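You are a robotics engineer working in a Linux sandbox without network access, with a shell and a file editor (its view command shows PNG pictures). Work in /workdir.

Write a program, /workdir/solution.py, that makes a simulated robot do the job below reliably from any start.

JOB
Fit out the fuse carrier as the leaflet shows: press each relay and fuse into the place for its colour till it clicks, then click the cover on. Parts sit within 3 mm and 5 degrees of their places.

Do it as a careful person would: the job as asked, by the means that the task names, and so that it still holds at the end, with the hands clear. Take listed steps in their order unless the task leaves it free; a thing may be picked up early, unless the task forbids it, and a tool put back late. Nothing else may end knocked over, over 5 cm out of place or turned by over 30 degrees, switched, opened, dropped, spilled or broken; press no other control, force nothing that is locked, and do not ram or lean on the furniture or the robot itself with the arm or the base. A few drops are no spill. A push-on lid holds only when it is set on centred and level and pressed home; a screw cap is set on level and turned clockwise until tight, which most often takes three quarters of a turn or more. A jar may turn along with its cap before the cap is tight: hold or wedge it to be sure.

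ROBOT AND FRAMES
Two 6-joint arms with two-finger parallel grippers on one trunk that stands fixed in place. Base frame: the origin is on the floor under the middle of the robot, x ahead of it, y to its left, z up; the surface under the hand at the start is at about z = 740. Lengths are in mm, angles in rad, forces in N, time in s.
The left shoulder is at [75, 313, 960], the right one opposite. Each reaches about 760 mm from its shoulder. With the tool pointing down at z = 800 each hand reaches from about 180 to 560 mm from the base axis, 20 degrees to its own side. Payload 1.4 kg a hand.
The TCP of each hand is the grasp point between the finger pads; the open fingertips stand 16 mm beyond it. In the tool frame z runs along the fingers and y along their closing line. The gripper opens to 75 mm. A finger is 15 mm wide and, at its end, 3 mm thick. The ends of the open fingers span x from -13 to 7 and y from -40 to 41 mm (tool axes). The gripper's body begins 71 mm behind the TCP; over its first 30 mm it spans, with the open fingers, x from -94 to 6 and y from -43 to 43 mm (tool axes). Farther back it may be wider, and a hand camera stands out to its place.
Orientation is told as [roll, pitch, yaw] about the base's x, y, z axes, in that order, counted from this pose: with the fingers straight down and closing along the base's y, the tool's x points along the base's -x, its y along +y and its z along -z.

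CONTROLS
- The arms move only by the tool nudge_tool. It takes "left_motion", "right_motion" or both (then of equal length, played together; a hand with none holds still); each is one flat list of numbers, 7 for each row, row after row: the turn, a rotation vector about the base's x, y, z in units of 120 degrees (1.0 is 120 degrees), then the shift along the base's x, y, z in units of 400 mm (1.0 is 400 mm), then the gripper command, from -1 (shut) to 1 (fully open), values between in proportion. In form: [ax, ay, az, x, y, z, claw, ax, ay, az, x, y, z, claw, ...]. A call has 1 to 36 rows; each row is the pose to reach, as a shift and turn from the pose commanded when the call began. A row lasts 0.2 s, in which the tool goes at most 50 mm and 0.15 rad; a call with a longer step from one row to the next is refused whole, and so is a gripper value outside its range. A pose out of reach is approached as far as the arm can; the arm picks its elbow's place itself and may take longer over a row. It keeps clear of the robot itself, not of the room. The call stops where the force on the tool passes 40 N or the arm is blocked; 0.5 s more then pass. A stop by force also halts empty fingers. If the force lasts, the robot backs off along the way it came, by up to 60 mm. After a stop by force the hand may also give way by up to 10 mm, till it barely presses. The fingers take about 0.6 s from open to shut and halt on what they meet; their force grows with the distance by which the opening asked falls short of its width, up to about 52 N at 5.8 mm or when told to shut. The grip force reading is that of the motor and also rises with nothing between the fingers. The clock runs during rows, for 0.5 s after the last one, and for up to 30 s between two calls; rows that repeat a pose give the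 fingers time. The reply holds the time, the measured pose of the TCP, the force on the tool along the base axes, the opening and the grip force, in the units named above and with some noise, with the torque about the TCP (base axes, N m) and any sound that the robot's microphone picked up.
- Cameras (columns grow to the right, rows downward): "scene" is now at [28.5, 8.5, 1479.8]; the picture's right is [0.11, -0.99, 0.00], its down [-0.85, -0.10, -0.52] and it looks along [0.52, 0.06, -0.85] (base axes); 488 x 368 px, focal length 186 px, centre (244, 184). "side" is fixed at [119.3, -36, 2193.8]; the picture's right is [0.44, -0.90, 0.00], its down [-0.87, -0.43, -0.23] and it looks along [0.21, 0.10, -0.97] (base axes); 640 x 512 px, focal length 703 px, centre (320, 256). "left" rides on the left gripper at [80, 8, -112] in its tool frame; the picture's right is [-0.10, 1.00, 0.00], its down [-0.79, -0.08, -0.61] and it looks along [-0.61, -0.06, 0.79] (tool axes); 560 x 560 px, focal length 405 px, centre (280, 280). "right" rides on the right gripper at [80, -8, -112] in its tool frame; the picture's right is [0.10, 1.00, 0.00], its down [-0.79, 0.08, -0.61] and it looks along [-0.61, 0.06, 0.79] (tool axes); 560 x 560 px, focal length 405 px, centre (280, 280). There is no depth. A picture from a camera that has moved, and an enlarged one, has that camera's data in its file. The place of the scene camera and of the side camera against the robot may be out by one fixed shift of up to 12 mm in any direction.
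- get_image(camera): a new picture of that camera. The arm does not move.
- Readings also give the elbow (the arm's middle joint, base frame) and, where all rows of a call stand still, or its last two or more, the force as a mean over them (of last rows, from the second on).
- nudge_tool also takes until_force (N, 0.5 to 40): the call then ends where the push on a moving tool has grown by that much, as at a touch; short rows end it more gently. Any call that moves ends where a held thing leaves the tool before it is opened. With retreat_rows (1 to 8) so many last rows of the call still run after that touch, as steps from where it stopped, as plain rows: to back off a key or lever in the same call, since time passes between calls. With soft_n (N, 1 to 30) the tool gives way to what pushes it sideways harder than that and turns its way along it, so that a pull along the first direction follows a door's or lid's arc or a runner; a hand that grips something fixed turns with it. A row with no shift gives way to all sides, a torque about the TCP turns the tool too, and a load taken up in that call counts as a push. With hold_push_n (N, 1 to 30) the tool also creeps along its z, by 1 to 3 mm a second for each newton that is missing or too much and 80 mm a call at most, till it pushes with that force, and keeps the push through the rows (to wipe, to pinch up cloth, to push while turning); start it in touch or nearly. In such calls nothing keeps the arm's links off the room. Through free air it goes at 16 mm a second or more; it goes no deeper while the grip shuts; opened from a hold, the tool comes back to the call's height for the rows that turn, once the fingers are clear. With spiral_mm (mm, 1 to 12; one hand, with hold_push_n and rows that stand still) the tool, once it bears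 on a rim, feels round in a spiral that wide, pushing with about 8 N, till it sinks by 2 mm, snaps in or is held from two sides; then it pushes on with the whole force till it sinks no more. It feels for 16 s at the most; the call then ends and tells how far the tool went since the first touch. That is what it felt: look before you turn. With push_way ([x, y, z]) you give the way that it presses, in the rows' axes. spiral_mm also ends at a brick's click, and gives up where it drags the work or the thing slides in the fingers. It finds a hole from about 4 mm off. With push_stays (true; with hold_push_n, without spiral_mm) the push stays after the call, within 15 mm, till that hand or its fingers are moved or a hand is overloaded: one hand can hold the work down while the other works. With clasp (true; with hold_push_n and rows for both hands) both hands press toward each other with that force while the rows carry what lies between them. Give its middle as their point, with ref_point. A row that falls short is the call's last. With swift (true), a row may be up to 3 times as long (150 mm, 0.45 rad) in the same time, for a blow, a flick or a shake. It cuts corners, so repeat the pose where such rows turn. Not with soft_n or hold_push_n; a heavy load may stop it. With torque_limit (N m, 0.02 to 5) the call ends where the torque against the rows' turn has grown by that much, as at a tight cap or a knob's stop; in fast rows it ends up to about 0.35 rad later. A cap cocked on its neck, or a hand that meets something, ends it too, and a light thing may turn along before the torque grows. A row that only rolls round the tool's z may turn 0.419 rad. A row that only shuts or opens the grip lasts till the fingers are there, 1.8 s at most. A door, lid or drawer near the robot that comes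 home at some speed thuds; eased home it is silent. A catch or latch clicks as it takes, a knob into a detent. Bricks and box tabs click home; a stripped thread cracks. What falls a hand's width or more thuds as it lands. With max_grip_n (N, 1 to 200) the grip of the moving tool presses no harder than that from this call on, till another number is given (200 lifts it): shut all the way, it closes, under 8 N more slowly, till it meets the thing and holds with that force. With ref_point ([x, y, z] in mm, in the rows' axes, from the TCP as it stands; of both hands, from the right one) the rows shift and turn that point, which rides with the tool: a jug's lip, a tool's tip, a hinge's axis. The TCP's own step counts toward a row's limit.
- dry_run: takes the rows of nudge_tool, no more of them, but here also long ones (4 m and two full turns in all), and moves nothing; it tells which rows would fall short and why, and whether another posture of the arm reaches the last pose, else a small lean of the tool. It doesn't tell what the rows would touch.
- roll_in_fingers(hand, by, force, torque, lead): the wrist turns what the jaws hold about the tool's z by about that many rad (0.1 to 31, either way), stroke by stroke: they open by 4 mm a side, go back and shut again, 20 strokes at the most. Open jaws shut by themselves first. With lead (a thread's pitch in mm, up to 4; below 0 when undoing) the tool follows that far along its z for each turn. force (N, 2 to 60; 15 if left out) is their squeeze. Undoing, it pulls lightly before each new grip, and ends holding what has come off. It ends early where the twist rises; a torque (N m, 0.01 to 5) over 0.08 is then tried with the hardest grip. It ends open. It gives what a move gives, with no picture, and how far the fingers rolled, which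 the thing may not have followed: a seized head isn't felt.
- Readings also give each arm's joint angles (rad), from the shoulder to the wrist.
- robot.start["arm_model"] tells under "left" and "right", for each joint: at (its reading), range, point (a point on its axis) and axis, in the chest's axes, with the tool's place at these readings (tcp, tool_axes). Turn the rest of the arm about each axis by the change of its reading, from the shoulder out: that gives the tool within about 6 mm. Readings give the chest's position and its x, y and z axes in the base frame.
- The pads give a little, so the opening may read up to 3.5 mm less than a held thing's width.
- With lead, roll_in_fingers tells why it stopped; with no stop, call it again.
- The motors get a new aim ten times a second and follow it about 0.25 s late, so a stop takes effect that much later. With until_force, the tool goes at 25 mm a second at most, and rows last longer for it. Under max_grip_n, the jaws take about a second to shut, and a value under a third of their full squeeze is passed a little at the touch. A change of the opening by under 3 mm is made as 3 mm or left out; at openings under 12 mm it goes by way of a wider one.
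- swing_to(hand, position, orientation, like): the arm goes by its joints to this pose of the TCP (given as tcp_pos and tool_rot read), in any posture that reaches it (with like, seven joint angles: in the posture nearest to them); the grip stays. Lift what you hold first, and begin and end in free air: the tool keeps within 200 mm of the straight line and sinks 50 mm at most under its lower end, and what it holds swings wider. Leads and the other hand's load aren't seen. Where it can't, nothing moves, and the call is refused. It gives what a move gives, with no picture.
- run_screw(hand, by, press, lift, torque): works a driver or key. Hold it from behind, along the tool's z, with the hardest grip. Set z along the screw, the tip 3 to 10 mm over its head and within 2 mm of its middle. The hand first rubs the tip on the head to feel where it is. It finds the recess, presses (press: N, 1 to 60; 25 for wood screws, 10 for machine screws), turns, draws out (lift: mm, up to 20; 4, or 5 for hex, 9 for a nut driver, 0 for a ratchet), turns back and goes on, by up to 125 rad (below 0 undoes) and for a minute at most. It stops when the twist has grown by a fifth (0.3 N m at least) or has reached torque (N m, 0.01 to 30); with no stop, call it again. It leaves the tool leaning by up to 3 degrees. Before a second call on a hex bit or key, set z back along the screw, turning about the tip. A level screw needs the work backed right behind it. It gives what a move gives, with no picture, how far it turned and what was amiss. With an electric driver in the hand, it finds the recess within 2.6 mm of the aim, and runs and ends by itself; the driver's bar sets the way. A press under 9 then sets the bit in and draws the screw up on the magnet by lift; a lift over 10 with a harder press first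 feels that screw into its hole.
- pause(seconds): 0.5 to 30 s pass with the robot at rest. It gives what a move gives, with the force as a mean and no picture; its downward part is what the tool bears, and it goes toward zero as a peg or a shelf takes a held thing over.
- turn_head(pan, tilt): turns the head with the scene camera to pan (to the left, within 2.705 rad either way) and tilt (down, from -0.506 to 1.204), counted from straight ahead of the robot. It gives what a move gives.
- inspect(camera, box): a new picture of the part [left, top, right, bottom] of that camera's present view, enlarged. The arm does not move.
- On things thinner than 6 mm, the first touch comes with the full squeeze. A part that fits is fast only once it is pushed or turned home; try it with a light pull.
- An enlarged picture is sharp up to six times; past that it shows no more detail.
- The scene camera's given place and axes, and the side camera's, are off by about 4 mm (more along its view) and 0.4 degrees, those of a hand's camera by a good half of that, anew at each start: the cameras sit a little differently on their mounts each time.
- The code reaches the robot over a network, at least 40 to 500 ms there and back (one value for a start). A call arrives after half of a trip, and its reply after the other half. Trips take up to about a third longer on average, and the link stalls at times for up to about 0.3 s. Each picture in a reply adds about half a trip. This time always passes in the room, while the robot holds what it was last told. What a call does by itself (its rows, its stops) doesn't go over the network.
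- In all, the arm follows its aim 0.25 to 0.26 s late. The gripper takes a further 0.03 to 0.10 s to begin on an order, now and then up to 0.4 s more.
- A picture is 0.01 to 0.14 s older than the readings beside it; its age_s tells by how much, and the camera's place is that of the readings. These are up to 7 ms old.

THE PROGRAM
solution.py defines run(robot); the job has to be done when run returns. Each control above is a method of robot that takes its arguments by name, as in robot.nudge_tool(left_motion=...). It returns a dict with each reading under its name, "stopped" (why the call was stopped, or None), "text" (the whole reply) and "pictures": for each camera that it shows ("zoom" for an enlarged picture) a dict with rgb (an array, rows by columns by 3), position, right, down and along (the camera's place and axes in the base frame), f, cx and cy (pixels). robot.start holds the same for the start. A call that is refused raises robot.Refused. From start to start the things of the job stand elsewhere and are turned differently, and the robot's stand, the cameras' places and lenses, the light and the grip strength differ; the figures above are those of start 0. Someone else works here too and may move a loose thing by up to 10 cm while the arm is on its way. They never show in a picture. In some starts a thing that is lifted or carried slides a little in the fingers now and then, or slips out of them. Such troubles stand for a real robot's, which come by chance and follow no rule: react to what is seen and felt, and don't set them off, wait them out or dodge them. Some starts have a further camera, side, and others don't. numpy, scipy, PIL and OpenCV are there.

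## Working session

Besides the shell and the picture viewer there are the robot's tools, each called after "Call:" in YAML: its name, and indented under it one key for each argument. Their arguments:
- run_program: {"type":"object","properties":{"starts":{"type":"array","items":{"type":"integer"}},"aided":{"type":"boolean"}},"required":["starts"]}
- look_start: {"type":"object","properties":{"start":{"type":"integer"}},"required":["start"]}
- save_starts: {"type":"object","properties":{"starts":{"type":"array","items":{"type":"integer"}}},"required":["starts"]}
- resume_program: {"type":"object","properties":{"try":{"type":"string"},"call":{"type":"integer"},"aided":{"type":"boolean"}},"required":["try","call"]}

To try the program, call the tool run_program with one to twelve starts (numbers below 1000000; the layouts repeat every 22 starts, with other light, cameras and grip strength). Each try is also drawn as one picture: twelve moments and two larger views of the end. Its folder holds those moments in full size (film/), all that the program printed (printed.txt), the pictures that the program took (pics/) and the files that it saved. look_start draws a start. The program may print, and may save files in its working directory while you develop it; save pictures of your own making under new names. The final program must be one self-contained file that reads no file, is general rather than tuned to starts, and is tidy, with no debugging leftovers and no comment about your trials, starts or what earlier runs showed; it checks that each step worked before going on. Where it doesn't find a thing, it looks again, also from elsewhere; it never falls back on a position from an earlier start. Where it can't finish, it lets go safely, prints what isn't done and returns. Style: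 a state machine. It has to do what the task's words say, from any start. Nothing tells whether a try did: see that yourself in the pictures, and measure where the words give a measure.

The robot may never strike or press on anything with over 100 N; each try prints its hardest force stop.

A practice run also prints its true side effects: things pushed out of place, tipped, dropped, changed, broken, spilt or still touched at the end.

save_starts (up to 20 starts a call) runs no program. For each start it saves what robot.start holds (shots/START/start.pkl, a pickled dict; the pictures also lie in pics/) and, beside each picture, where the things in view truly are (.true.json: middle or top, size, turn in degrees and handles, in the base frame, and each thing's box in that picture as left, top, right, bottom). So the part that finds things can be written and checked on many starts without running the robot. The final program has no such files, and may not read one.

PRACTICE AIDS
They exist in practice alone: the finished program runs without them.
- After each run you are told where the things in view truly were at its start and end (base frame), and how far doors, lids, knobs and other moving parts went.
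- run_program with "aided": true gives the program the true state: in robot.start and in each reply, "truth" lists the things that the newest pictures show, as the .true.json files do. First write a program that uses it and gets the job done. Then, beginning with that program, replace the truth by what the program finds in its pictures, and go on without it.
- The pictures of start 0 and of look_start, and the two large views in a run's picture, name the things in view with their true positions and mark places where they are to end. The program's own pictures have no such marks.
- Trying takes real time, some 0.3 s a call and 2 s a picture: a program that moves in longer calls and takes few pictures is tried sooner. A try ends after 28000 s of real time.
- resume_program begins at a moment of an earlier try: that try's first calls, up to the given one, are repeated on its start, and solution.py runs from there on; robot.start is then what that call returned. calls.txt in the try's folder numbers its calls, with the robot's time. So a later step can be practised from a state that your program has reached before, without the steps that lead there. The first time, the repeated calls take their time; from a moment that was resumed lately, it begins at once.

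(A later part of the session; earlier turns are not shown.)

```bash
cd /workdir; ls runs/068_start197; ls runs/068_start197/pics | grep png | awk -F'[_.]' '{printf "%s:%s ", $1, substr($2,1,1)}' | cut -c1-2500; echo; awk '{printf "%s:%s:%s ", $1,$2,substr($4,1,3)}' runs/068_start197/calls.txt | cut -c1-5000
```

```text
calls.txt
film
film.png
pics
printed.txt
solution.py
000:l 000:r 000:s 000:s 008:s 009:s 010:z 011:z 012:z 013:s 014:z 015:z 016:z 017:z 018:z 019:z 020:z 021:z 022:z 023:z 025:z 026:z 032:l 036:l 040:l 044:l 048:l 052:l 055:l 060:l 063:l 067:l 071:l 075:l 078:l 086:r 089:r 093:r 097:r 100:r 104:r 107:r 111:r 114:r 118:r 121:r 125:r 128:z 129:z 130:s 131:z 132:z 133:z 134:z 135:z 136:z 137:z 138:z 139:z 140:z 141:z 142:z 146:z 151:z 156:z 157:r 165:r 166:z 169:s 170:z 171:z 172:z 173:z 174:z 175:z 176:z 177:z 178:z 179:z 180:z 181:z 185:z 190:z 196:z 197:z 201:z 211:z 216:z 217:r 225:r 226:z 229:z 230:s 231:z 232:z 233:z 234:z 235:z 236:z 237:z 238:z 239:z 240:z 241:z 242:z 245:z 252:z 262:z 268:z 274:z 275:z 277:z 284:z 289:z 290:r 298:r 299:z 303:s 304:z 305:z 306:z 307:z 308:z 309:z 310:z 311:z 312:z 313:z 314:z 315:z 318:z 326:z 331:z 332:z 334:z 344:z 348:z 349:r 360:r 361:z 364:s 365:z 366:z 367:z 368:z 369:z 370:z 371:z 372:z 373:z 374:z 375:z 376:z 379:z 384:z 390:z 391:z 395:z 404:z 408:z 409:l 419:l 420:z 423:s 424:z 425:z 426:z 427:z 428:z 429:z 430:z 431:z 432:z 433:z 434:z 435:z 438:z 446:z 452:z 453:z 455:z 464:z 468:z 469:r 479:r 480:z 483:s 484:z 485:z 486:z 487:z 488:z 489:z 490:z 491:z 492:z 493:z 494:z 495:z 498:z 507:s 508:z 509:z 510:z 511:z 512:z 513:z 514:z 515:z 516:z 517:z 518:z 519:z 522:z 525:z 533:z 539:z 540:z 542:z 551:z 555:z 556:r 566:r 567:z 570:s 571:z 572:z 573:z 574:z 575:z 576:z 577:z 578:z 579:z 580:z 581:z 582:z 585:z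 588:z 596:z 602:z 605:z 612:z 613:z 616:z 623:z 628:z 629:r 638:r 639:z 642:s 643:z 644:z 645:z 646:z 647:z 648:z 649:z 650:z 651:z 652:z 653:z 654:z 657:z 664:z 669:z 670:z 672:z 682:z 686:z 687:r 695:r 696:z 699:s 700:z 701:z 702:z 703:z 704:z 705:z 706:z 707:z 708:z 709:z 710:z 711:z 714:z 722:z 727:z 728:z 732:z 742:z 746:z 747:r 756:r 757:z 760:s 761:z 762:z 763:z 764:z 765:z 766:z 767:z 768:z 769:z 770:z 771:z 772:z 775:z 783:z 794:z 799:z 805:z 806:z 810:z 819:z 823:z 824:l 833:l 834:z 837:s 838:z 839:z 840:z 841:z 842:z 843:z 844:z 845:z 846:z 847:z 848:z 849:z 852:z 860:z 865:z 866:z 868:z 877:z 882:z 883:r 892:r 893:z 896:z 897:z 898:z 899:z 900:z 901:z 902:z 903:z 904:z 905:z 906:z 907:z 908:s 909:z 910:z 911:z 912:z 913:z 914:z 915:z 916:z 917:z 918:z 919:z 920:z 923:z 934:z 941:z 951:z 

1:2.9:nud 2:3.9:swi 3:6.9:nud 4:7.8:swi 5:9.2:tur 6:10.5:pau 7:10.7:get 8:11.2:get 9:11.6:ins 10:12.2:ins 11:13.0:ins 12:13.6:get 13:14.0:ins 14:14.7:ins 15:15.4:ins 16:15.9:ins 17:16.4:ins 18:16.9:ins 19:17.3:ins 20:17.8:ins 21:18.2:ins 22:18.8:ins 23:19.2:ins 24:19.6:ins 25:42.9:nud 26:48.3:nud 27:49.3:swi 28:49.6:get 29:54.9:nud 30:55.9:swi 31:56.2:get 32:59.9:nud 33:60.9:swi 34:61.1:get 35:69.5:nud 36:70.5:swi 37:70.8:get 38:74.1:nud 39:75.0:swi 40:75.3:get 41:81.4:nud 42:82.3:swi 43:82.6:get 44:85.2:nud 45:86.2:swi 46:86.4:get 47:93.1:nud 48:94.1:swi 49:94.4:get 50:96.7:nud 51:97.7:swi 52:98.0:get 53:100.7:nud 54:101.7:swi 55:101.9:get 56:108.7:nud 57:109.7:swi 58:110.0:get 59:114.2:nud 60:115.1:swi 61:115.4:get 62:118.8:nud 63:119.8:swi 64:120.0:get 65:127.1:nud 66:128.0:swi 67:129.0:nud 68:133.2:nud 69:134.2:swi 70:134.5:get 71:139.9:nud 72:140.9:swi 73:141.2:get 74:145.3:nud 75:146.2:swi 76:146.5:get 77:154.0:nud 78:154.9:swi 79:155.2:get 80:158.8:nud 81:159.8:swi 82:160.0:get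 83:166.7:nud 84:167.7:swi 85:167.9:get 86:170.4:nud 87:171.4:swi 88:171.7:get 89:178.7:nud 90:179.7:swi 91:180.0:get 92:181.9:nud 93:182.9:swi 94:183.2:get 95:187.7:nud 96:188.6:swi 97:188.9:get 98:193.8:nud 99:194.7:swi 100:195.0:get 101:201.5:nud 102:202.5:swi 103:202.7:get 104:209.3:nud 105:210.2:swi 106:210.7:ins 107:211.3:ins 108:211.8:get 109:212.4:ins 110:212.8:ins 111:213.3:ins 112:213.8:ins 113:214.2:ins 114:214.7:ins 115:215.1:ins 116:215.6:ins 117:216.0:ins 118:216.4:ins 119:216.9:ins 120:217.4:ins 121:226.4:nud 122:227.4:swi 123:227.6:ins 124:230.3:nud 125:232.5:nud 126:233.7:nud 127:236.2:nud 128:236.5:ins 129:242.1:nud 130:243.1:swi 131:245.3:nud 132:245.6:ins 133:246.2:get 134:248.2:nud 135:250.2:nud 136:253.0:nud 137:258.9:nud 138:260.1:nud 139:262.6:nud 140:262.9:get 141:263.4:ins 142:270.4:nud 143:271.5:swi 144:271.8:get 145:272.2:ins 146:272.6:ins 147:273.1:ins 148:273.5:ins 149:274.0:ins 150:274.5:ins 151:274.9:ins 152:275.4:ins 153:275.8:ins 154:276.3:ins 155:276.8:ins 156:277.2:ins 157:285.2:nud 158:286.2:swi 159:286.4:ins 160:288.7:nud 161:290.9:nud 162:292.1:nud 163:294.6:nud 164:294.9:ins 165:300.8:nud 166:301.8:swi 167:308.4:nud 168:309.0:ins 169:309.5:ins 170:311.7:nud 171:313.1:nud 172:314.4:nud 173:314.8:ins 174:317.3:nud 175:318.7:nud 176:320.1:nud 177:321.2:nud 178:322.4:nud 179:325.2:nud 180:329.2:nud 181:330.2:swi 182:330.4:ins 183:334.8:nud 184:335.8:swi 185:338.0:nud 186:338.2:ins 187:339.1:get 188:340.7:nud 189:342.5:nud 190:345.3:nud 191:350.5:nud 192:351.6:nud 193:354.0:nud 194:354.3:get 195:354.8:ins 196:360.6:nud 197:361.6:swi 198:361.9:ins 199:362.4:get 200:362.8:ins 201:363.2:ins 202:363.8:ins 203:364.3:ins 204:364.7:ins 205:365.2:ins 206:365.7:ins 207:366.1:ins 208:366.6:ins 209:367.1:ins 210:367.6:ins 211:368.0:ins 212:377.1:nud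 213:378.0:swi 214:378.4:ins 215:380.6:nud 216:382.8:nud 217:384.1:nud 218:386.1:nud 219:388.7:nud 220:389.0:ins 221:396.0:nud 222:397.0:swi 223:399.1:nud 224:401.4:nud 225:402.5:nud 226:404.9:nud 227:407.0:nud 228:408.0:swi 229:408.3:ins 230:410.9:nud 231:412.4:nud 232:414.6:nud 233:415.7:nud 234:418.3:nud 235:418.6:ins 236:422.8:nud 237:423.8:swi 238:429.8:nud 239:430.8:swi 240:431.1:ins 241:431.7:ins 242:433.9:nud 243:434.2:ins 244:436.6:nud 245:437.8:nud 246:439.1:nud 247:441.8:nud 248:445.0:nud 249:446.1:swi 250:446.3:ins 251:451.8:nud 252:452.8:swi 253:455.0:nud 254:455.3:ins 255:455.9:get 256:458.0:nud 257:459.4:nud 258:461.3:nud 259:464.1:nud 260:469.4:nud 261:470.6:nud 262:473.0:nud 263:473.3:get 264:473.8:ins 265:479.2:nud 266:480.1:swi 267:480.4:get 268:480.8:ins 269:481.3:ins 270:481.7:ins 271:482.2:ins 272:482.8:ins 273:483.3:ins 274:483.7:ins 275:484.1:ins 276:484.6:ins 277:485.1:ins 278:485.5:ins 279:486.0:ins 280:495.2:nud 281:496.2:swi 282:496.5:ins 283:499.1:nud 284:500.5:nud 285:502.7:nud 286:504.3:nud 287:505.5:nud 288:508.1:nud 289:508.4:ins 290:513.3:nud 291:514.3:swi 292:520.3:nud 293:521.2:swi 294:521.5:ins 295:522.0:ins 296:524.2:nud 297:524.5:ins 298:526.9:nud 299:528.5:nud 300:529.9:nud 301:531.1:nud 302:532.4:nud 303:535.2:nud 304:538.5:nud 305:539.5:swi 306:539.7:ins 307:544.4:nud 308:545.4:swi 309:547.6:nud 310:547.8:ins 311:548.4:get 312:550.5:nud 313:552.1:nud 314:553.5:nud 315:555.7:nud 316:558.4:nud 317:561.6:nud 318:566.8:nud 319:568.1:nud 320:570.5:nud 321:570.7:get 322:571.3:ins 323:576.5:nud 324:577.5:swi 325:578.0:get 326:578.4:ins 327:578.9:ins 328:579.3:ins 329:579.8:ins 330:580.2:ins 331:580.7:ins 332:581.1:ins 333:581.6:ins 334:582.0:ins 335:582.4:ins 336:582.9:ins 337:583.3:ins 338:591.0:nud 339:592.0:swi 340:592.2:ins 341:594.7:nud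 342:596.7:nud 343:597.9:nud 344:600.5:nud 345:600.8:ins 346:607.0:nud 347:608.0:swi 348:614.7:nud 349:615.7:swi 350:615.9:ins 351:616.4:ins 352:618.4:nud 353:619.8:nud 354:621.4:nud 355:621.7:ins 356:624.0:nud 357:625.4:nud 358:627.0:nud 359:628.2:nud 360:629.3:nud 361:632.1:nud 362:636.0:nud 363:636.9:swi 364:637.2:ins 365:639.9:nud 366:640.9:swi 367:643.3:nud 368:643.5:ins 369:644.1:get
```

View /workdir/runs/068_start188/film.png

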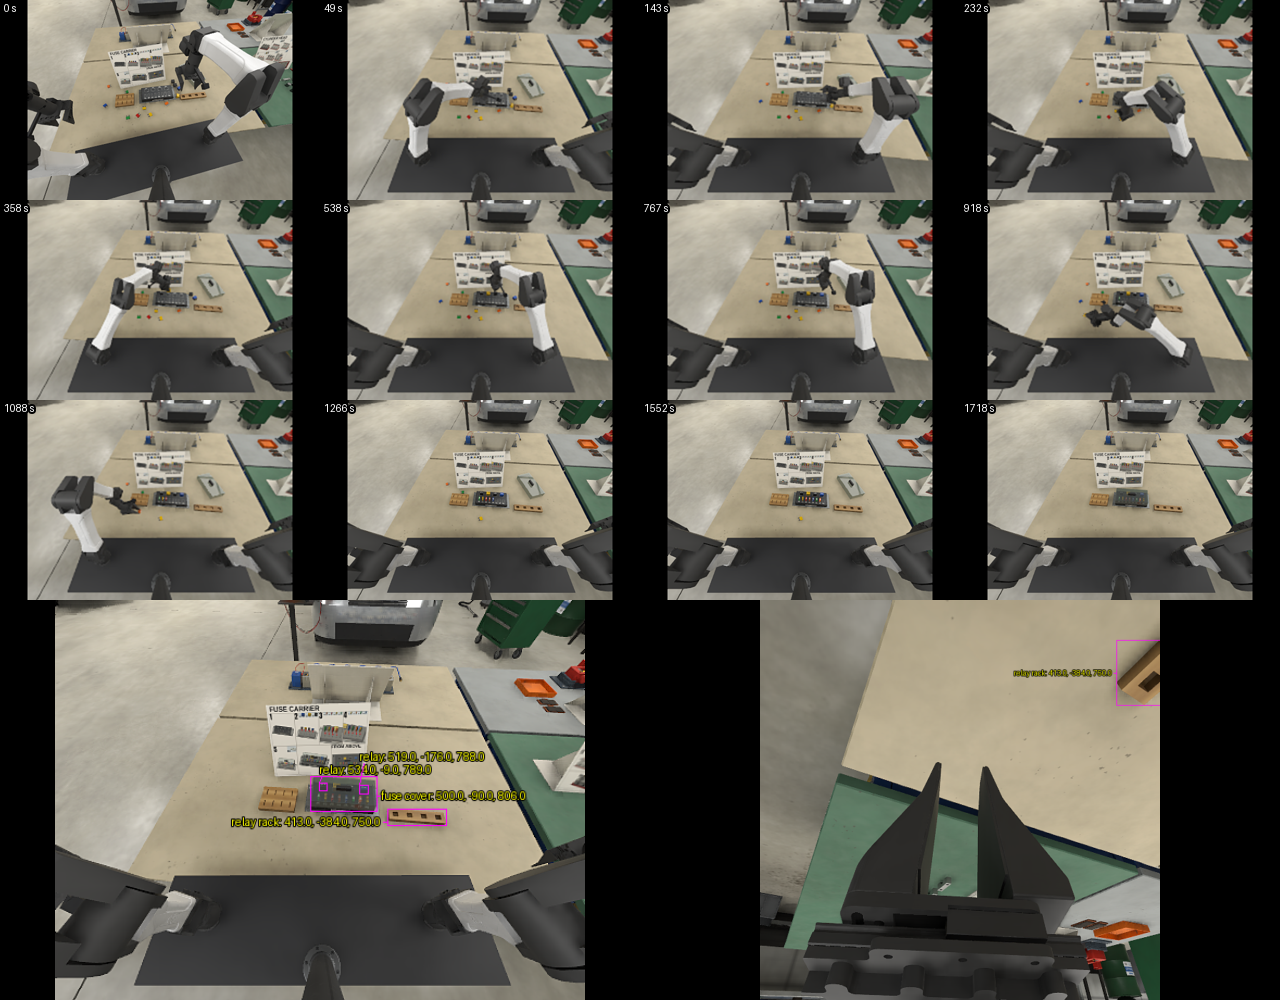

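```bash
cd /workdir; ls runs/068_start188/pics | grep png | sort -n | awk -F'[_.]' '$1>125 && $1<560 {printf "%s:%s ", $1, substr($2,1,1)}'; echo; awk '$1>104 && $1<520 {printf "%s:%d:%s ", $1,$2,substr($4,1,1)}' runs/068_start188/calls.txt; echo; awk 'NF>4' runs/068_start188/calls.txt | head
```

```text
126:z 127:z 128:z 129:z 130:z 131:z 132:z 133:z 134:z 135:z 136:z 137:z 141:z 150:z 160:z 169:z 176:z 177:z 182:z 190:z 195:z 196:l 206:l 207:z 210:s 211:z 212:z 213:z 214:z 215:z 216:z 217:z 218:z 219:z 220:z 221:z 222:z 225:z 231:z 236:z 237:z 242:z 251:z 256:z 257:l 267:l 268:z 271:s 272:z 273:z 274:z 275:z 276:z 277:z 278:z 279:z 280:z 281:z 282:z 283:z 286:z 292:z 304:z 310:z 315:z 316:z 321:z 330:z 334:z 335:r 342:z 343:r 353:z 354:r 357:r 358:z 361:z 373:r 374:z 377:z 380:r 381:z 385:s 386:z 387:z 388:z 389:z 390:z 391:z 392:z 393:z 394:z 395:z 396:z 397:z 400:z 405:z 410:z 411:z 415:z 422:z 426:z 427:l 437:l 438:z 441:s 442:z 443:z 444:z 445:z 446:z 447:z 448:z 449:z 450:z 451:z 452:z 453:z 456:z 462:z 471:z 478:z 482:z 483:r 489:z 490:r 499:z 500:r 504:z 505:r 511:z 512:r 515:r 518:z 531:r 532:z 535:s 536:z 537:z 538:z 539:z 540:z 541:z 542:z 543:z 544:z 545:z 546:z 547:z 550:z 555:z 
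105:185:g 106:185:i 107:185:i 108:185:i 109:186:i 110:186:i 111:186:i 112:186:i 113:187:i 114:187:i 115:187:i 116:187:i 117:187:i 118:194:n 119:195:s 120:195:i 121:197:n 122:198:n 123:199:n 124:201:n 125:203:n 126:204:n 127:206:n 128:206:i 129:213:n 130:214:s 131:216:n 132:218:n 133:219:n 134:221:n 135:223:n 136:223:s 137:224:i 138:226:n 139:227:n 140:228:n 141:229:n 142:231:n 143:233:n 144:235:n 145:235:i 146:243:n 147:244:s 148:252:n 149:253:n 150:254:s 151:254:i 152:254:i 153:256:n 154:257:n 155:258:n 156:258:i 157:261:n 158:262:n 159:263:n 160:264:n 161:267:n 162:269:n 163:270:s 164:270:i 165:275:n 166:275:s 167:277:n 168:277:i 169:278:g 170:280:n 171:281:n 172:283:n 173:284:n 174:287:n 175:292:n 176:293:n 177:295:n 178:295:g 179:296:i 180:301:n 181:302:s 182:302:g 183:302:i 184:303:i 185:303:i 186:303:i 187:303:i 188:304:i 189:304:i 190:304:i 191:304:i 192:304:i 193:305:i 194:305:i 195:311:n 196:311:s 197:312:i 198:314:n 199:316:n 200:317:n 201:319:n 202:319:i 203:327:n 204:328:s 205:333:n 206:334:s 207:334:i 208:335:i 209:336:n 210:338:n 211:339:n 212:339:i 213:341:n 214:343:n 215:344:n 216:345:n 217:346:n 218:348:n 219:352:n 220:353:s 221:353:i 222:357:n 223:358:s 224:360:n 225:360:i 226:361:g 227:362:n 228:364:n 229:365:n 230:367:n 231:370:n 232:375:n 233:376:n 234:378:n 235:379:g 236:379:i 237:385:n 238:385:s 239:385:g 240:386:i 241:386:i 242:386:i 243:386:i 244:387:i 245:387:i 246:387:i 247:387:i 248:387:i 249:388:i 250:388:i 251:388:i 252:393:n 253:394:s 254:394:i 255:396:n 256:398:n 257:400:n 258:401:n 259:403:n 260:403:i 261:409:n 262:410:s 263:412:n 264:414:n 265:415:n 266:417:n 267:423:n 268:423:s 269:429:n 270:430:s 271:430:i 272:432:n 273:434:n 274:435:n 275:437:n 276:438:i 277:445:n 278:446:s 279:453:n 280:453:s 281:453:i 282:454:i 283:456:n 284:457:n 285:458:n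 286:458:i 287:461:n 288:462:n 289:463:n 290:464:n 291:465:n 292:468:n 293:471:n 294:472:s 295:472:i 296:476:n 297:476:s 298:478:n 299:478:i 300:479:g 301:481:n 302:482:n 303:483:n 304:485:n 305:487:n 306:487:i 307:488:g 308:490:n 309:491:n 310:492:n 311:494:n 312:497:n 313:502:n 314:507:n 315:511:n 316:511:i 317:512:g 318:513:n 319:515:n 320:515:g 321:515:i 322:521:n 323:521:s 324:522:i 325:526:n 326:527:s 327:529:n 328:530:n 329:533:n 330:538:n 331:543:n 332:549:n 333:551:n 334:552:n 335:552:g 336:552:i 337:557:n 338:558:s 339:558:i 340:563:n 341:564:s 342:564:g 343:564:i 344:570:n 345:570:s 346:570:g 347:571:i 348:571:i 349:571:i 350:571:i 351:571:i 352:572:i 353:572:i 354:572:i 355:572:i 356:573:i 357:573:i 358:573:i 359:580:n 360:581:s 361:581:i 362:583:n 363:585:n 364:586:n 365:589:n 366:589:i 367:596:n 368:596:s 369:599:n 370:600:s 371:600:i 372:601:i 373:603:n 374:604:n 375:604:i 376:606:n 377:608:n 378:609:n 379:611:n 380:617:n 381:618:s 382:618:i 383:625:n 384:626:s 385:628:n 386:628:i 387:628:g 388:630:n 389:631:n 390:633:n 391:634:n 392:637:n 393:643:n 394:644:n 395:646:n 396:647:g 397:647:i 398:654:n 399:655:s 400:655:g 401:655:i 402:655:i 403:655:i 404:656:i 405:656:i 406:656:i 407:656:i 408:656:i 409:657:i 410:657:i 411:657:i 412:657:i 413:662:n 414:663:s 415:663:i 416:665:n 417:667:n 418:669:n 419:670:n 420:672:n 421:672:i 422:676:n 423:677:s 424:679:n 425:681:n 426:682:n 427:684:n 428:686:n 429:687:s 430:687:i 431:689:n 432:690:n 433:692:n 434:694:n 435:696:n 436:696:i 437:701:n 438:702:s 439:704:n 440:704:i 441:705:g 442:707:n 443:708:n 444:710:n 445:713:n 446:714:n 447:714:i 448:715:g 449:717:n 450:718:n 451:719:n 452:721:n 453:724:n 454:727:n 455:729:n 456:729:i 457:729:g 458:732:n 459:734:n 460:736:n 461:736:i 462:736:g 463:738:n 464:740:n 465:743:n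 466:748:n 467:752:n 468:752:i 469:753:g 470:754:n 471:757:n 472:757:g 473:762:n 474:762:s 475:763:i 476:767:n 477:768:s 478:770:n 479:771:n 480:772:n 481:774:n 482:775:n 483:781:n 484:786:n 485:788:n 486:789:n 487:789:g 488:789:i 489:794:n 490:794:s 491:795:g 492:795:i 493:795:i 494:795:i 495:795:i 496:796:i 497:796:i 498:796:i 499:796:i 500:797:i 501:797:i 502:797:i 503:797:i 504:802:n 505:803:s 506:803:i 507:806:n 508:807:n 509:809:n 510:811:n 511:811:i 512:817:n 513:818:s 514:824:n 515:825:s 516:825:i 517:825:i 518:827:n 519:827:i 
```

```bash
cd /workdir; python - <<'E'
import cv2,glob,numpy as np
ims=[]
for n in (334,342,353,354,357,358,361,373,374,377,380,381,400,405,437,438,499,504,511,515,518,531,532,535):
    f=glob.glob(f'runs/068_start188/pics/{n}_*.png')[0]
    im=cv2.resize(cv2.imread(f),(266,266),interpolation=cv2.INTER_AREA); cv2.putText(im,str(n),(4,18),0,.6,(255,255,255),2); ims.append(im)
cv2.imwrite('v/k3_188.png',np.vstack([np.hstack(ims[i:i+6]) for i in range(0,24,6)]))
E
```

```text
(no output)
```

View /workdir/v/k3_188.png

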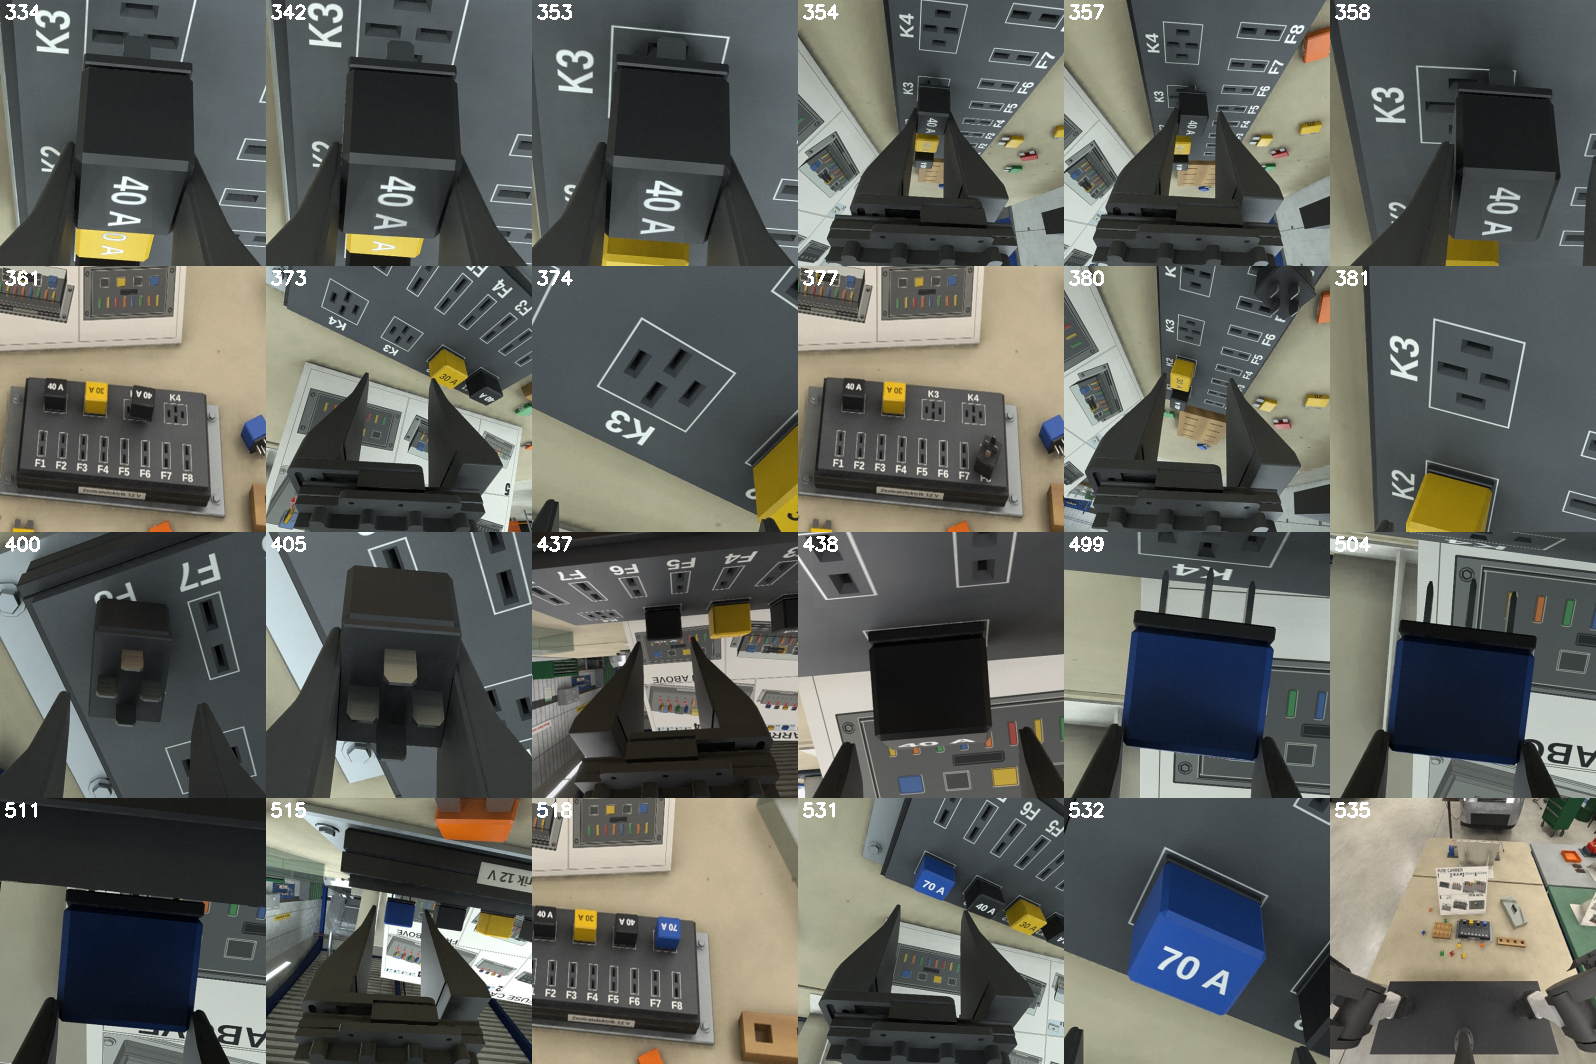

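```bash
cd /workdir; grep -n "def sight_socket" -A32 solution.py; grep -n "^class Socket" -A48 solution.py; grep -n "def sight_seat" -A30 solution.py; grep -n "^PUSHES\|^PROBES" solution.py; ls dev src; cat build.py
```

```text
2234:    def sight_socket(self, socket, arm=None):
2235-        """The fit of the part in a socket, in a hand's camera or the head's; None if the carrier isn't made out."""
2236-        scene, shape, seat = self.scene, socket.shape, self.scene.carrier @ socket.seat
2237-        camera, carrier = (arm.name, self.sight_carrier(arm)) if arm else ("scene", scene.carrier)
2238-        if carrier is None:
2239-            return None
2240-        if not arm:
2241-            self.park(*self.rig.arms)
2242-        view = self.look_at(camera, shape, carrier @ socket.seat, 14)
2243-        view.frame = scene.carrier @ inverse(carrier) @ view.frame
2244-        others = [] if shape is COVER else scene.solids(socket)[len(CARRIER_SOLIDS):]
2245-        patch = Patch(view, place(seat, shape.middle), shape.radius + 14, socket.colour,
2246-                      self.blockers(camera) + others, 250)
2247-        spread = spread_of((0.5, 0.5, 3), 0.04) if arm else spread_of((0.05, 0.05, 3), 0.03)
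2248-        fit = best_of(patch.refine(shape, raised(seat, height), spread, 2.0) for height in (0, 3, 6, 9))
2249-        if socket.colour == "black":
2250-            fit = scene.vetted(view, shape, socket.colour, fit, self.blockers(camera), socket)
2251-        if socket.colour == "black" and fit.fill < 0.6 and not arm:   # from afar, its lit edges may pass for print
2252-            if arm := self.look_over(seat[:3, 3], (180, 260), 0.75):
2253-                return self.sight_socket(socket, arm) or fit
2254-        return fit
2255-
2256-    def check_grip(self, arm):
2257-        if not -5.0 < arm.width - arm.spread < 2.5:
2258-            arm.part = arm.hold = None
2259-            raise Setback(f"the fingers are {arm.width:.0f} mm apart, so they don't hold the part")
2260-
2261-    def check_hold(self, arm):
2262-        """See that the hand still holds its part, and measure how a relay or fuse sits in the fingers."""
2263-        self.check_grip(arm)
2264-        shape = arm.part.shape
2265-        if shape is COVER:   # the hand's camera sees too little of it
2266-            return
1273:class Socket:
1274-    """A place on the carrier, with the part that the leaflet asks for and its step there."""
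1275-    name: str
1276-    shape: Shape
1277-    colour: str
1278-    seat: np.ndarray
1279-    step: int
1280-    filled: bool = False    # a part stands in it
1281-    clicked: bool = False
1282-    home: bool = False      # and that part has been seen to sit right
1283-    doubted: bool = False   # it may have come unlatched since
1284-    looks: int = 0
1285-    landings: int = 0
1286-    presses: int = 0
1287-    shades: np.ndarray = None   # how its part's top looked once it was home
1288-    dead_ends: list = field(default_factory=list)   # the arms and grips with which its part had to be laid down
1289-
1290-    def depth(self, frame):
1291-        """How far all of the part's blades, or its whole rim, are in at a pose in the carrier's frame."""
1292-        points = self.shape.corners
1293-        return -place(frame, points[points[:, 2] < points[:, 2].min() + 0.1])[:, 2].max()
1294-
1295-    def holds(self, frame):
1296-        """Whether a pose in the carrier's frame is that of a part that is home."""
1297-        miss = offset_between(self.seat, frame)
1298-        return self.depth(frame) > self.depth(self.seat) - 2 and length(miss[:2]) < 2 and length(miss[3:]) < 4 * DEG
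1299-
1300-
1301-class Scene:
1302-    """Where everything is, as last seen."""
1303-
1304-    def __init__(self, carrier):
1305-        self.carrier = carrier
1306-        self.things = []     # all that lies loose
1307-        self.sockets = []
1308-        self.dismissed = []  # patches of colour that turned out to be no part
1309-        self.refuted = []    # things that a close look didn't bear out
1310-        self.overview = None
1311-
1312-    @property
1313-    def table(self):
1314-        return self.carrier[2, 3] - CARRIER_HEIGHT
1315-
1316-    def all_of(self, shape, colour=None):
1317-        return [thing for thing in self.things if thing.shape is shape and colour in (None, thing.colour)]
1318-
1319-    def due(self, socket):
1320-        return all(other.home for other in self.sockets if other.step < socket.step)
1321-
2206:    def sight_seat(self, arm):
2207-        """Measure the held part and its seat against each other; gives the seat's pose, or None."""
2208-        self.check_hold(arm)
2209-        if self.socket.shape is COVER:
2210-            self.sight_cover(arm)
2211-            return self.scene.carrier @ self.reach.frame
2212-        carrier = self.sight_carrier(arm)
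2213-        return None if carrier is None else carrier @ self.reach.frame
2214-
2215-    def sight_cover(self, arm):
2216-        """Measure the held cover with the head's camera: along its handle, and how far it has slid down and tipped."""
2217-        frame = arm.tool @ arm.hold
2218-        middle = place(frame, COVER.middle)
2219-        view = self.look_at("scene", COVER, frame, 20)
2220-        patch = Patch(view, middle, COVER.radius + 20, "dark", self.blockers("scene"), 330)
2221-        grip = shift(middle) @ turn(2, heading(arm.tool[:3, 1]))   # its x lies along the closing line
2222-        steps = round(2 + 6 * abs(grip[:3, 1] @ frame[:3, 0]))
2223-        *move, tilt = grid((-3, 0, 3), 3 * np.arange(-steps, steps + 1), (0, -4, -8), np.arange(-6, 7, 3) * DEG)
2224-        rivals = grip @ shift(vectors(*move)) @ turn(0, tilt) @ inverse(grip) @ frame
2225-
2226-        def merit(fit):   # a drop, and a roll about its length, are hard to see, so they take clear evidence
2227-            change = offset_between(frame, fit.frame)
2228-            return fit.score - abs(change[2]) - 1.5 * abs(change[3:] @ frame[:3, 0]) / DEG
2229-
2230-        fit = max(patch.weigh(COVER, frame, rivals, spread_of((3, 3, 0.3), (0.02, 0.01, 0.02), grip), 3, 8), key=merit)
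2231-        if fit.support > 0.45:
2232-            arm.hold = inverse(arm.tool) @ fit.frame
2233-
2234-    def sight_socket(self, socket, arm=None):
2235-        """The fit of the part in a socket, in a hand's camera or the head's; None if the carrier isn't made out."""
2236-        scene, shape, seat = self.scene, socket.shape, self.scene.carrier @ socket.seat
2070:PROBES = vectors((0, 0, 1.6, -1.6, 3, -3, 0, 0), (0, 0, 0, 0, 0, 0, 1.5, -1.5))
2071:PUSHES = (22.0, 32.0, 42.0)   # N
dev:
__pycache__
behind.py
blind.py
blk_find.py
blk_test.py
car0.py
cfg.py
chg_data.py
chg_show.py
chg_test.py
chg_test2.py
cov_c.py
cov_data.py
cov_m.py
cov_test.py
covdrop.py
covdrop2.py
covonly.py
covtruth.py
dims.py
drag_stats.py
e1.py
e2.py
e3.py
e31.py
e32.py
e33.py
e34.py
e35.py
e36.py
e37.py
e38.py
e39.py
e4.py
e5.py
e6.py
fit5.pkl
fit5b.pkl
full.py
full_024.py
full_025.py
full_026.py
full_028.py
full_old.py
harness.py
inject.py
knock.py
lg
lib0.py
lint.py
mid.py
mont.py
mv.py
none.py
off.py
only.py
pano.py
plot.py
prop_b.py
prop_c.py
prop_d.py
prop_data.py
prop_e.py
prop_f.py
rep.py
res.py
rev_data.py
rev_sum.py
rev_test.py
s
short.py
show.py
sm
snap.py
spot.py
t1.py
t2.py
t3.py
t4.py
t5.py
t6.py
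t7.py
t8.py
t_cal.py
t_cal2.py
t_cal3.py
t_cal4.py
t_cal5.py
t_cal6.py
t_cal7.py
t_cov.py
t_hold.py
t_lag.py
t_lag2.py
t_lag3.py
t_plan.py
t_survey.py
tr.py
truth.py
u1.py
u2.py
u3.py
u4.py
u5.py
u6.py
u7.py
u8.py
u9.py
u9b.py
w1.py
w2.py
w3.py
w4.py
w5.py
w6.py
w7.py
w8.py
w9.py
x1.py
x10.py
x2.py
x3.py
x4.py
x5.py
x6.py
x7.py
x8.py
x9.py
y1.py
y2.py
y3.py
y4.py
y5.py
y6.py
y7.py
y8.py
z1.py
z10.py
z11.py
z12.py
z13.py
z14.py
z14v.py
z2.py
z3.py
z4.py
z5.py
z6.py
z7.py
z8.py
z9.py

src:
a_geometry.py
b_kinematics.py
c_vision.py
d_carrier.py
e_shapes.py
f_sight.py
g_hand.py
h_robot.py
i_calibration.py
j_scene.py
k_planner.py
l_job.py
"""build.py [exp.py] : concatenates src into solution.py (final if no argument) and dev/full.py"""
import glob,sys,re
src='\n\n'.join(open(f).read() for f in sorted(glob.glob('/workdir/src/*.py')))
open('/workdir/dev/full.py','w').write(src)
if len(sys.argv)>1 and sys.argv[1]=='lib': sys.exit()
if len(sys.argv)>1:
    src+='\n\n'+open('/workdir/dev/harness.py').read().replace('SNAP',open('/workdir/dev/snap.py').read())+'\n\n'+''.join(open(f).read() for f in sys.argv[1:])
else:
    src=''.join(l for l in src.splitlines(True) if not l.rstrip().endswith('# DEV') and not l.lstrip().startswith('trace('))
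    src=re.sub(r'\n{4,}','\n\n\n',src)
compile(src,'solution.py','exec')
open('/workdir/solution.py','w').write(src)
```

```bash
cd /workdir; cat dev/mid.py
```

```text
MOST_EFFORT = 110
```

```bash
cd /workdir; cat dev/off.py | head -50; cat dev/harness.py; cat dev/snap.py; cat dev/inject.py | head -70; grep -n "def sight_carrier" -A16 solution.py; sed -n 1030,1062p solution.py
```

```text
import sys,pickle,glob,time; sys.path.insert(0,'/workdir/dev')
import full
from full import *
from mont import mont
np.set_printoptions(precision=2,suppress=True,linewidth=200)
def verbose(on=True): full.trace=(lambda *a: print(*a) if a[0]!='view' else None) if on else (lambda *a:None)
def lv(run,n):
    d=pickle.load(open(f'/workdir/runs/{run}/views/{n:04d}.pkl','rb'))
    v=View(d['camera'],cv2.imdecode(d['rgb'],1)[...,::-1].copy(),d['focal'],d['centre'],d['frame'],None if d['free'] is None else cv2.imdecode(d['free'],0))
    for k in d:
        if k not in ('rgb','free'): setattr(v,k,d[k])
    v.rgb=v.rgb.astype(np.float32)*d.get('gain',1)
    return v
def nv(run): return len(glob.glob(f'/workdir/runs/{run}/views/*.pkl'))
def bgr(v,g=.7): return (255*np.clip(v.rgb[...,::-1]/255.,0,1)**g).astype(np.uint8)
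def dots(im,uv,c=(0,0,255),r=1):
    for u in np.reshape(uv,(-1,2)):
        if abs(u).max()<5000: cv2.circle(im,tuple(int(round(x*16)) for x in u),int(r*16),c,-1,cv2.LINE_AA,4)
    return im
def label(im,t): cv2.putText(im,str(t),(4,18),0,.6,(255,0,255),2); return im
D6=np.array([1,1,1,DEG,DEG,DEG])
def wire(v,shape,frame,radius=None,size=240,text=''):
    radius=radius or shape.radius*1.4; c=place(frame,shape.middle); k=size/2/(radius*v.scale(c)); o=v.pixels(c)*k-size/2
    im=cv2.warpAffine(bgr(v),np.column_stack([np.eye(2)*k,-o]),(size,size),flags=cv2.INTER_CUBIC)
    return label(dots(im,v.pixels(place(frame,shape.points[shape.edges_seen(v,frame)>0]))*k-o,(255,0,255),.6),text)
exec(open('/workdir/dev/snap.py').read())
def lj(run,call):
    f=sorted(glob.glob(f'/workdir/runs/{run}/states/{call:04d}_*.pkl' if isinstance(call,int) else f'/workdir/runs/{run}/states/{call}.pkl'))[0]
    return load_job(f,None,vars(full))
def moves(run):
    f=open(f'/workdir/runs/{run}/moves.pkl','rb'); out=[]
    while True:
        try: out.append(pickle.load(f))
        except EOFError: return out
import pickle as _pk, time as _time, os as _os
np.set_printoptions(precision=2, suppress=True, linewidth=250)
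_LOG = open('log.txt', 'w'); _N = [0]; _T0 = _time.time(); _CALLS = [0]; _TRUTH = [None]
_os.makedirs('views', exist_ok=True)
def trace(*w):
    if w and isinstance(w[0], str) and w[0] == 'view':
        v, rig = w[1:]; _N[0] += 1; v.n = _N[0]
        d = dict(v.__dict__); d['rgb'] = cv2.imencode('.png', np.clip(v.rgb[..., ::-1]*.8, 0, 255).round().astype(np.uint8), [cv2.IMWRITE_PNG_COMPRESSION, 1])[1]
        if v.free is not None: d['free'] = cv2.imencode('.png', v.free)[1]
        d['arms'] = {a.name: dict(joints=a.joints, drift=a.drift, tool=a.tool, width=a.width, hold=a.hold, mount=a.mount) for a in rig.arms}
        d['gain'] = 1.25; d['truth'] = _TRUTH[0]; d['call'] = _CALLS[0]
        _pk.dump(d, open(f'views/{_N[0]:04d}.pkl', 'wb')); return
    s = ' '.join(f'{x:.2f}' if isinstance(x, (float, np.floating)) else ' '.join(str(x).split()) if isinstance(x, np.ndarray) else str(x) for x in w)
    print(f'c{_CALLS[0]} v{_N[0]} {_time.time()-_T0:.0f}s {s}', file=_LOG, flush=True)
_call = Rig.call
def _logged(self, control, **k):
    _CALLS[0] += 1
    r = _call(self, control, **k)
    _TRUTH[0] = r.get('truth', _TRUTH[0])
    x = [l for l in r['text'].split('\n') if not l.startswith(('left_', 'right_', 't:', 'chest', 'head', 'right joints', 'left joints', 'stopped in', 'stops so far'))]
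    if x and control not in ('inspect', 'get_image'): trace('  TEXT', ' | '.join(x)[:300])
    return r
Rig.call = _logged

import traceback as _tb, gzip as _gz, types as _ty
_os.makedirs('states', exist_ok=True)
_MOVES = open('moves.pkl', 'wb')
_send = Rig.send
def _sent(self, arm, aims, **k):
    q0, a0, parts = arm.joints, arm.aim, None
    r = _send(self, arm, aims, **k)
    _pk.dump(dict(call=_CALLS[0], arm=arm.name, q0=q0, aim0=a0, aims=np.array(aims), q1=arm.joints, stopped=r, parts=parts, force=arm.force, torque=arm.torque, width=arm.width, opening=arm.opening, t=self.reply['t'], goal=getattr(arm, 'goal', None)), _MOVES); _MOVES.flush()
    arm.goal = None
    return r
Rig.send = _sent
_follow = Rig.follow
def _followed(self, arm, path, *a, **k):
    arm.goal = np.atleast_2d(path)[-1]
    return _follow(self, arm, path, *a, **k)
Rig.follow = _followed
SNAP
_trace = trace
def trace(*w):
    if w and isinstance(w[0], str) and w[0] == 'STATE' and JOB.calibrated:
        save_job(f'states/{_CALLS[0]:04d}_{w[1]}.pkl', JOB, globals())
        w += (f't={JOB.rig.reply["t"]:.0f}',)
    if w and isinstance(w[0], str) and w[0] == 'SETBACK' and not isinstance(w[1], Setback): _trace('CRASH', _tb.format_exc())
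    _trace(*w)

def resumed(robot, path):
    job = load_job(path, robot, globals()); globals()['JOB'] = job
    name = _os.path.basename(path)[:-4]
    _CALLS[0] = int(name[:4]); job.state = State[name[5:]]
    _TRUTH[0] = robot.start.get('truth')
    return job

def finish_job(job):
    try: job.run()
    except Exception:
        trace('CRASH', _tb.format_exc()); raise

def run(robot):
    job = Job(robot); globals()['JOB'] = job
    finish_job(job)

import pickle as _pk
def _named(G):
    d = {k: v for k, v in G.items() if isinstance(v, (type, G['Shape'])) and not k.startswith('_') and (not isinstance(v, type) or v.__module__ == G['Job'].__module__)}
    d.update({f'RACK{i}': r for i, r in enumerate(G['RACKS'])}); d.update({f'State.{s.name}': s for s in G['State']})
    return d
def save_job(path, job, G):
    ids = {id(v): k for k, v in _named(G).items()}; ids[id(job.rig.robot)] = 'robot'
    def make(cls): pass
    class P(_pk.Pickler):
        def persistent_id(self, o):
            if id(o) in ids: return ids[id(o)]
            if isinstance(o, np.ndarray) and o.ndim == 3 and o.shape[2] == 3 and o.size > 3e5:
                return ('img', o.dtype.str, cv2.imencode('.jpg', np.clip(o * .8, 0, 255).astype(np.uint8), [cv2.IMWRITE_JPEG_QUALITY, 60])[1].tobytes())
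    P(open(path, 'wb')).dump(job)
def load_job(path, robot, G):
    named = _named(G); named['robot'] = robot; named.setdefault('Lag', type('Lag', (), {}))
    class U(_pk.Unpickler):
        def persistent_load(self, k):
            if isinstance(k, tuple): return np.clip(cv2.imdecode(np.frombuffer(k[2], np.uint8), 1) * 1.25, 0, 255).astype(k[1])
            return named[k]
    job = U(open(path, 'rb')).load()
    job.__dict__.setdefault('effort', G['Counter']()); job.__dict__.setdefault('setbacks', [])
    for s in (job.scene.sockets if job.scene else []): s.__dict__.setdefault('dead_ends', [])
    if job.planner: job.planner.__dict__.setdefault('drags', [])
    return job
MOST_EFFORT = 130
_set_in, _dropped = Job.set_in, set()
def _dropping(self):
    rng = np.random.default_rng(int(abs(self.scene.carrier[1, 3]) * 100) + len(_dropped))
    if self.socket.name not in _dropped and self.socket.shape is not COVER:
        _dropped.add(self.socket.name)
        if rng.random() < (0.7 if self.socket.colour == 'black' else 0.35):
            arm = self.holder
            self.park(self.rig.other(arm))
            tool = self.scene.carrier @ self.reach.frame @ inverse(arm.hold)
            self.travel(arm, arm.joints_for(shift(np.r_[rng.normal(0, 12, 2), rng.uniform(45, 70)]) @ tool))
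            self.rig.set_opening(arm, arm.spread + 8); self.rig.set_opening(arm, 0.0)
            raise Setback('INJECTED')
    return _set_in(self)
Job.set_in = _dropping
2195:    def sight_carrier(self, arm):
2196-        """The carrier's pose as this hand's camera sees it now, or None."""
2197-        view = self.rig.look(arm.name)
2198-        blockers = self.blockers(arm.name) + self.scene.solids()[len(CARRIER_SOLIDS):]
2199-        blockers += [piece.at(arm.tool @ arm.hold) for piece in arm.part.shape.opaque] if arm.part else []
2200-        spread = spread_of(4, 0.01)
2201-        seen = fit_carrier(view, self.scene.carrier, spread, blockers)
2202-        if seen is None:
2203-            seen = fit_carrier(view, match_carrier(view, self.scene.carrier, 12), spread, blockers)
2204-        return seen
2205-
2206-    def sight_seat(self, arm):
2207-        """Measure the held part and its seat against each other; gives the seat's pose, or None."""
2208-        self.check_hold(arm)
2209-        if self.socket.shape is COVER:
2210-            self.sight_cover(arm)
2211-            return self.scene.carrier @ self.reach.frame

    def picture(self, camera, box=None):
        """A new picture of a camera's view, or of a box in it, with its colour cast taken out."""
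        if box is None:
            picture = self.call("get_image", camera=camera)["pictures"][camera]
        else:
            picture = self.call("inspect", camera=camera, box=[round(v) for v in box])["pictures"]["zoom"]
        view = View(camera, balanced(picture["rgb"], self.balance[camera]), picture["f"],
                    np.array([picture["cx"], picture["cy"]]) - 0.5, camera_pose(picture) @ self.head_error)
        for arm in self.arms:
            if arm.name == camera:
                arm.note_pose(camera_pose(picture) @ inverse(arm.drawn_mount))
                view.frame = arm.tool @ arm.mount
        return view

    def look(self, camera, points=None):
        """A new picture, enlarged as far as still shows the given points, and exposed for the table."""
        box = None
        if points is not None:
            lens = self.lens(camera)
            pixels = np.clip(lens.pixels(points), 0, lens.size)
            size = lens.size * np.clip((np.ptp(pixels, axis=0) / lens.size).max(), 1 / 6, 1)
            corner = np.round(np.clip((pixels.min(0) + pixels.max(0) - size) / 2, 0, lens.size - np.ceil(size)))
            box = np.r_[corner, corner + size]
        view = self.picture(camera, box)
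        small = cv2.resize(view.rgb, None, fx=0.2, fy=0.2, interpolation=cv2.INTER_AREA)
        table = small[likeness(small, "table") > 0.5, 1]
        if len(table) > 0.04 * small.size:
            view.rgb *= np.clip(TABLE_COLOUR[1] / np.percentile(table, 60), 0.7, 1.4)
        return view

    def panorama(self, points, zoom=5):
        """One sharp head picture of all these points, put together from enlarged ones."""
```

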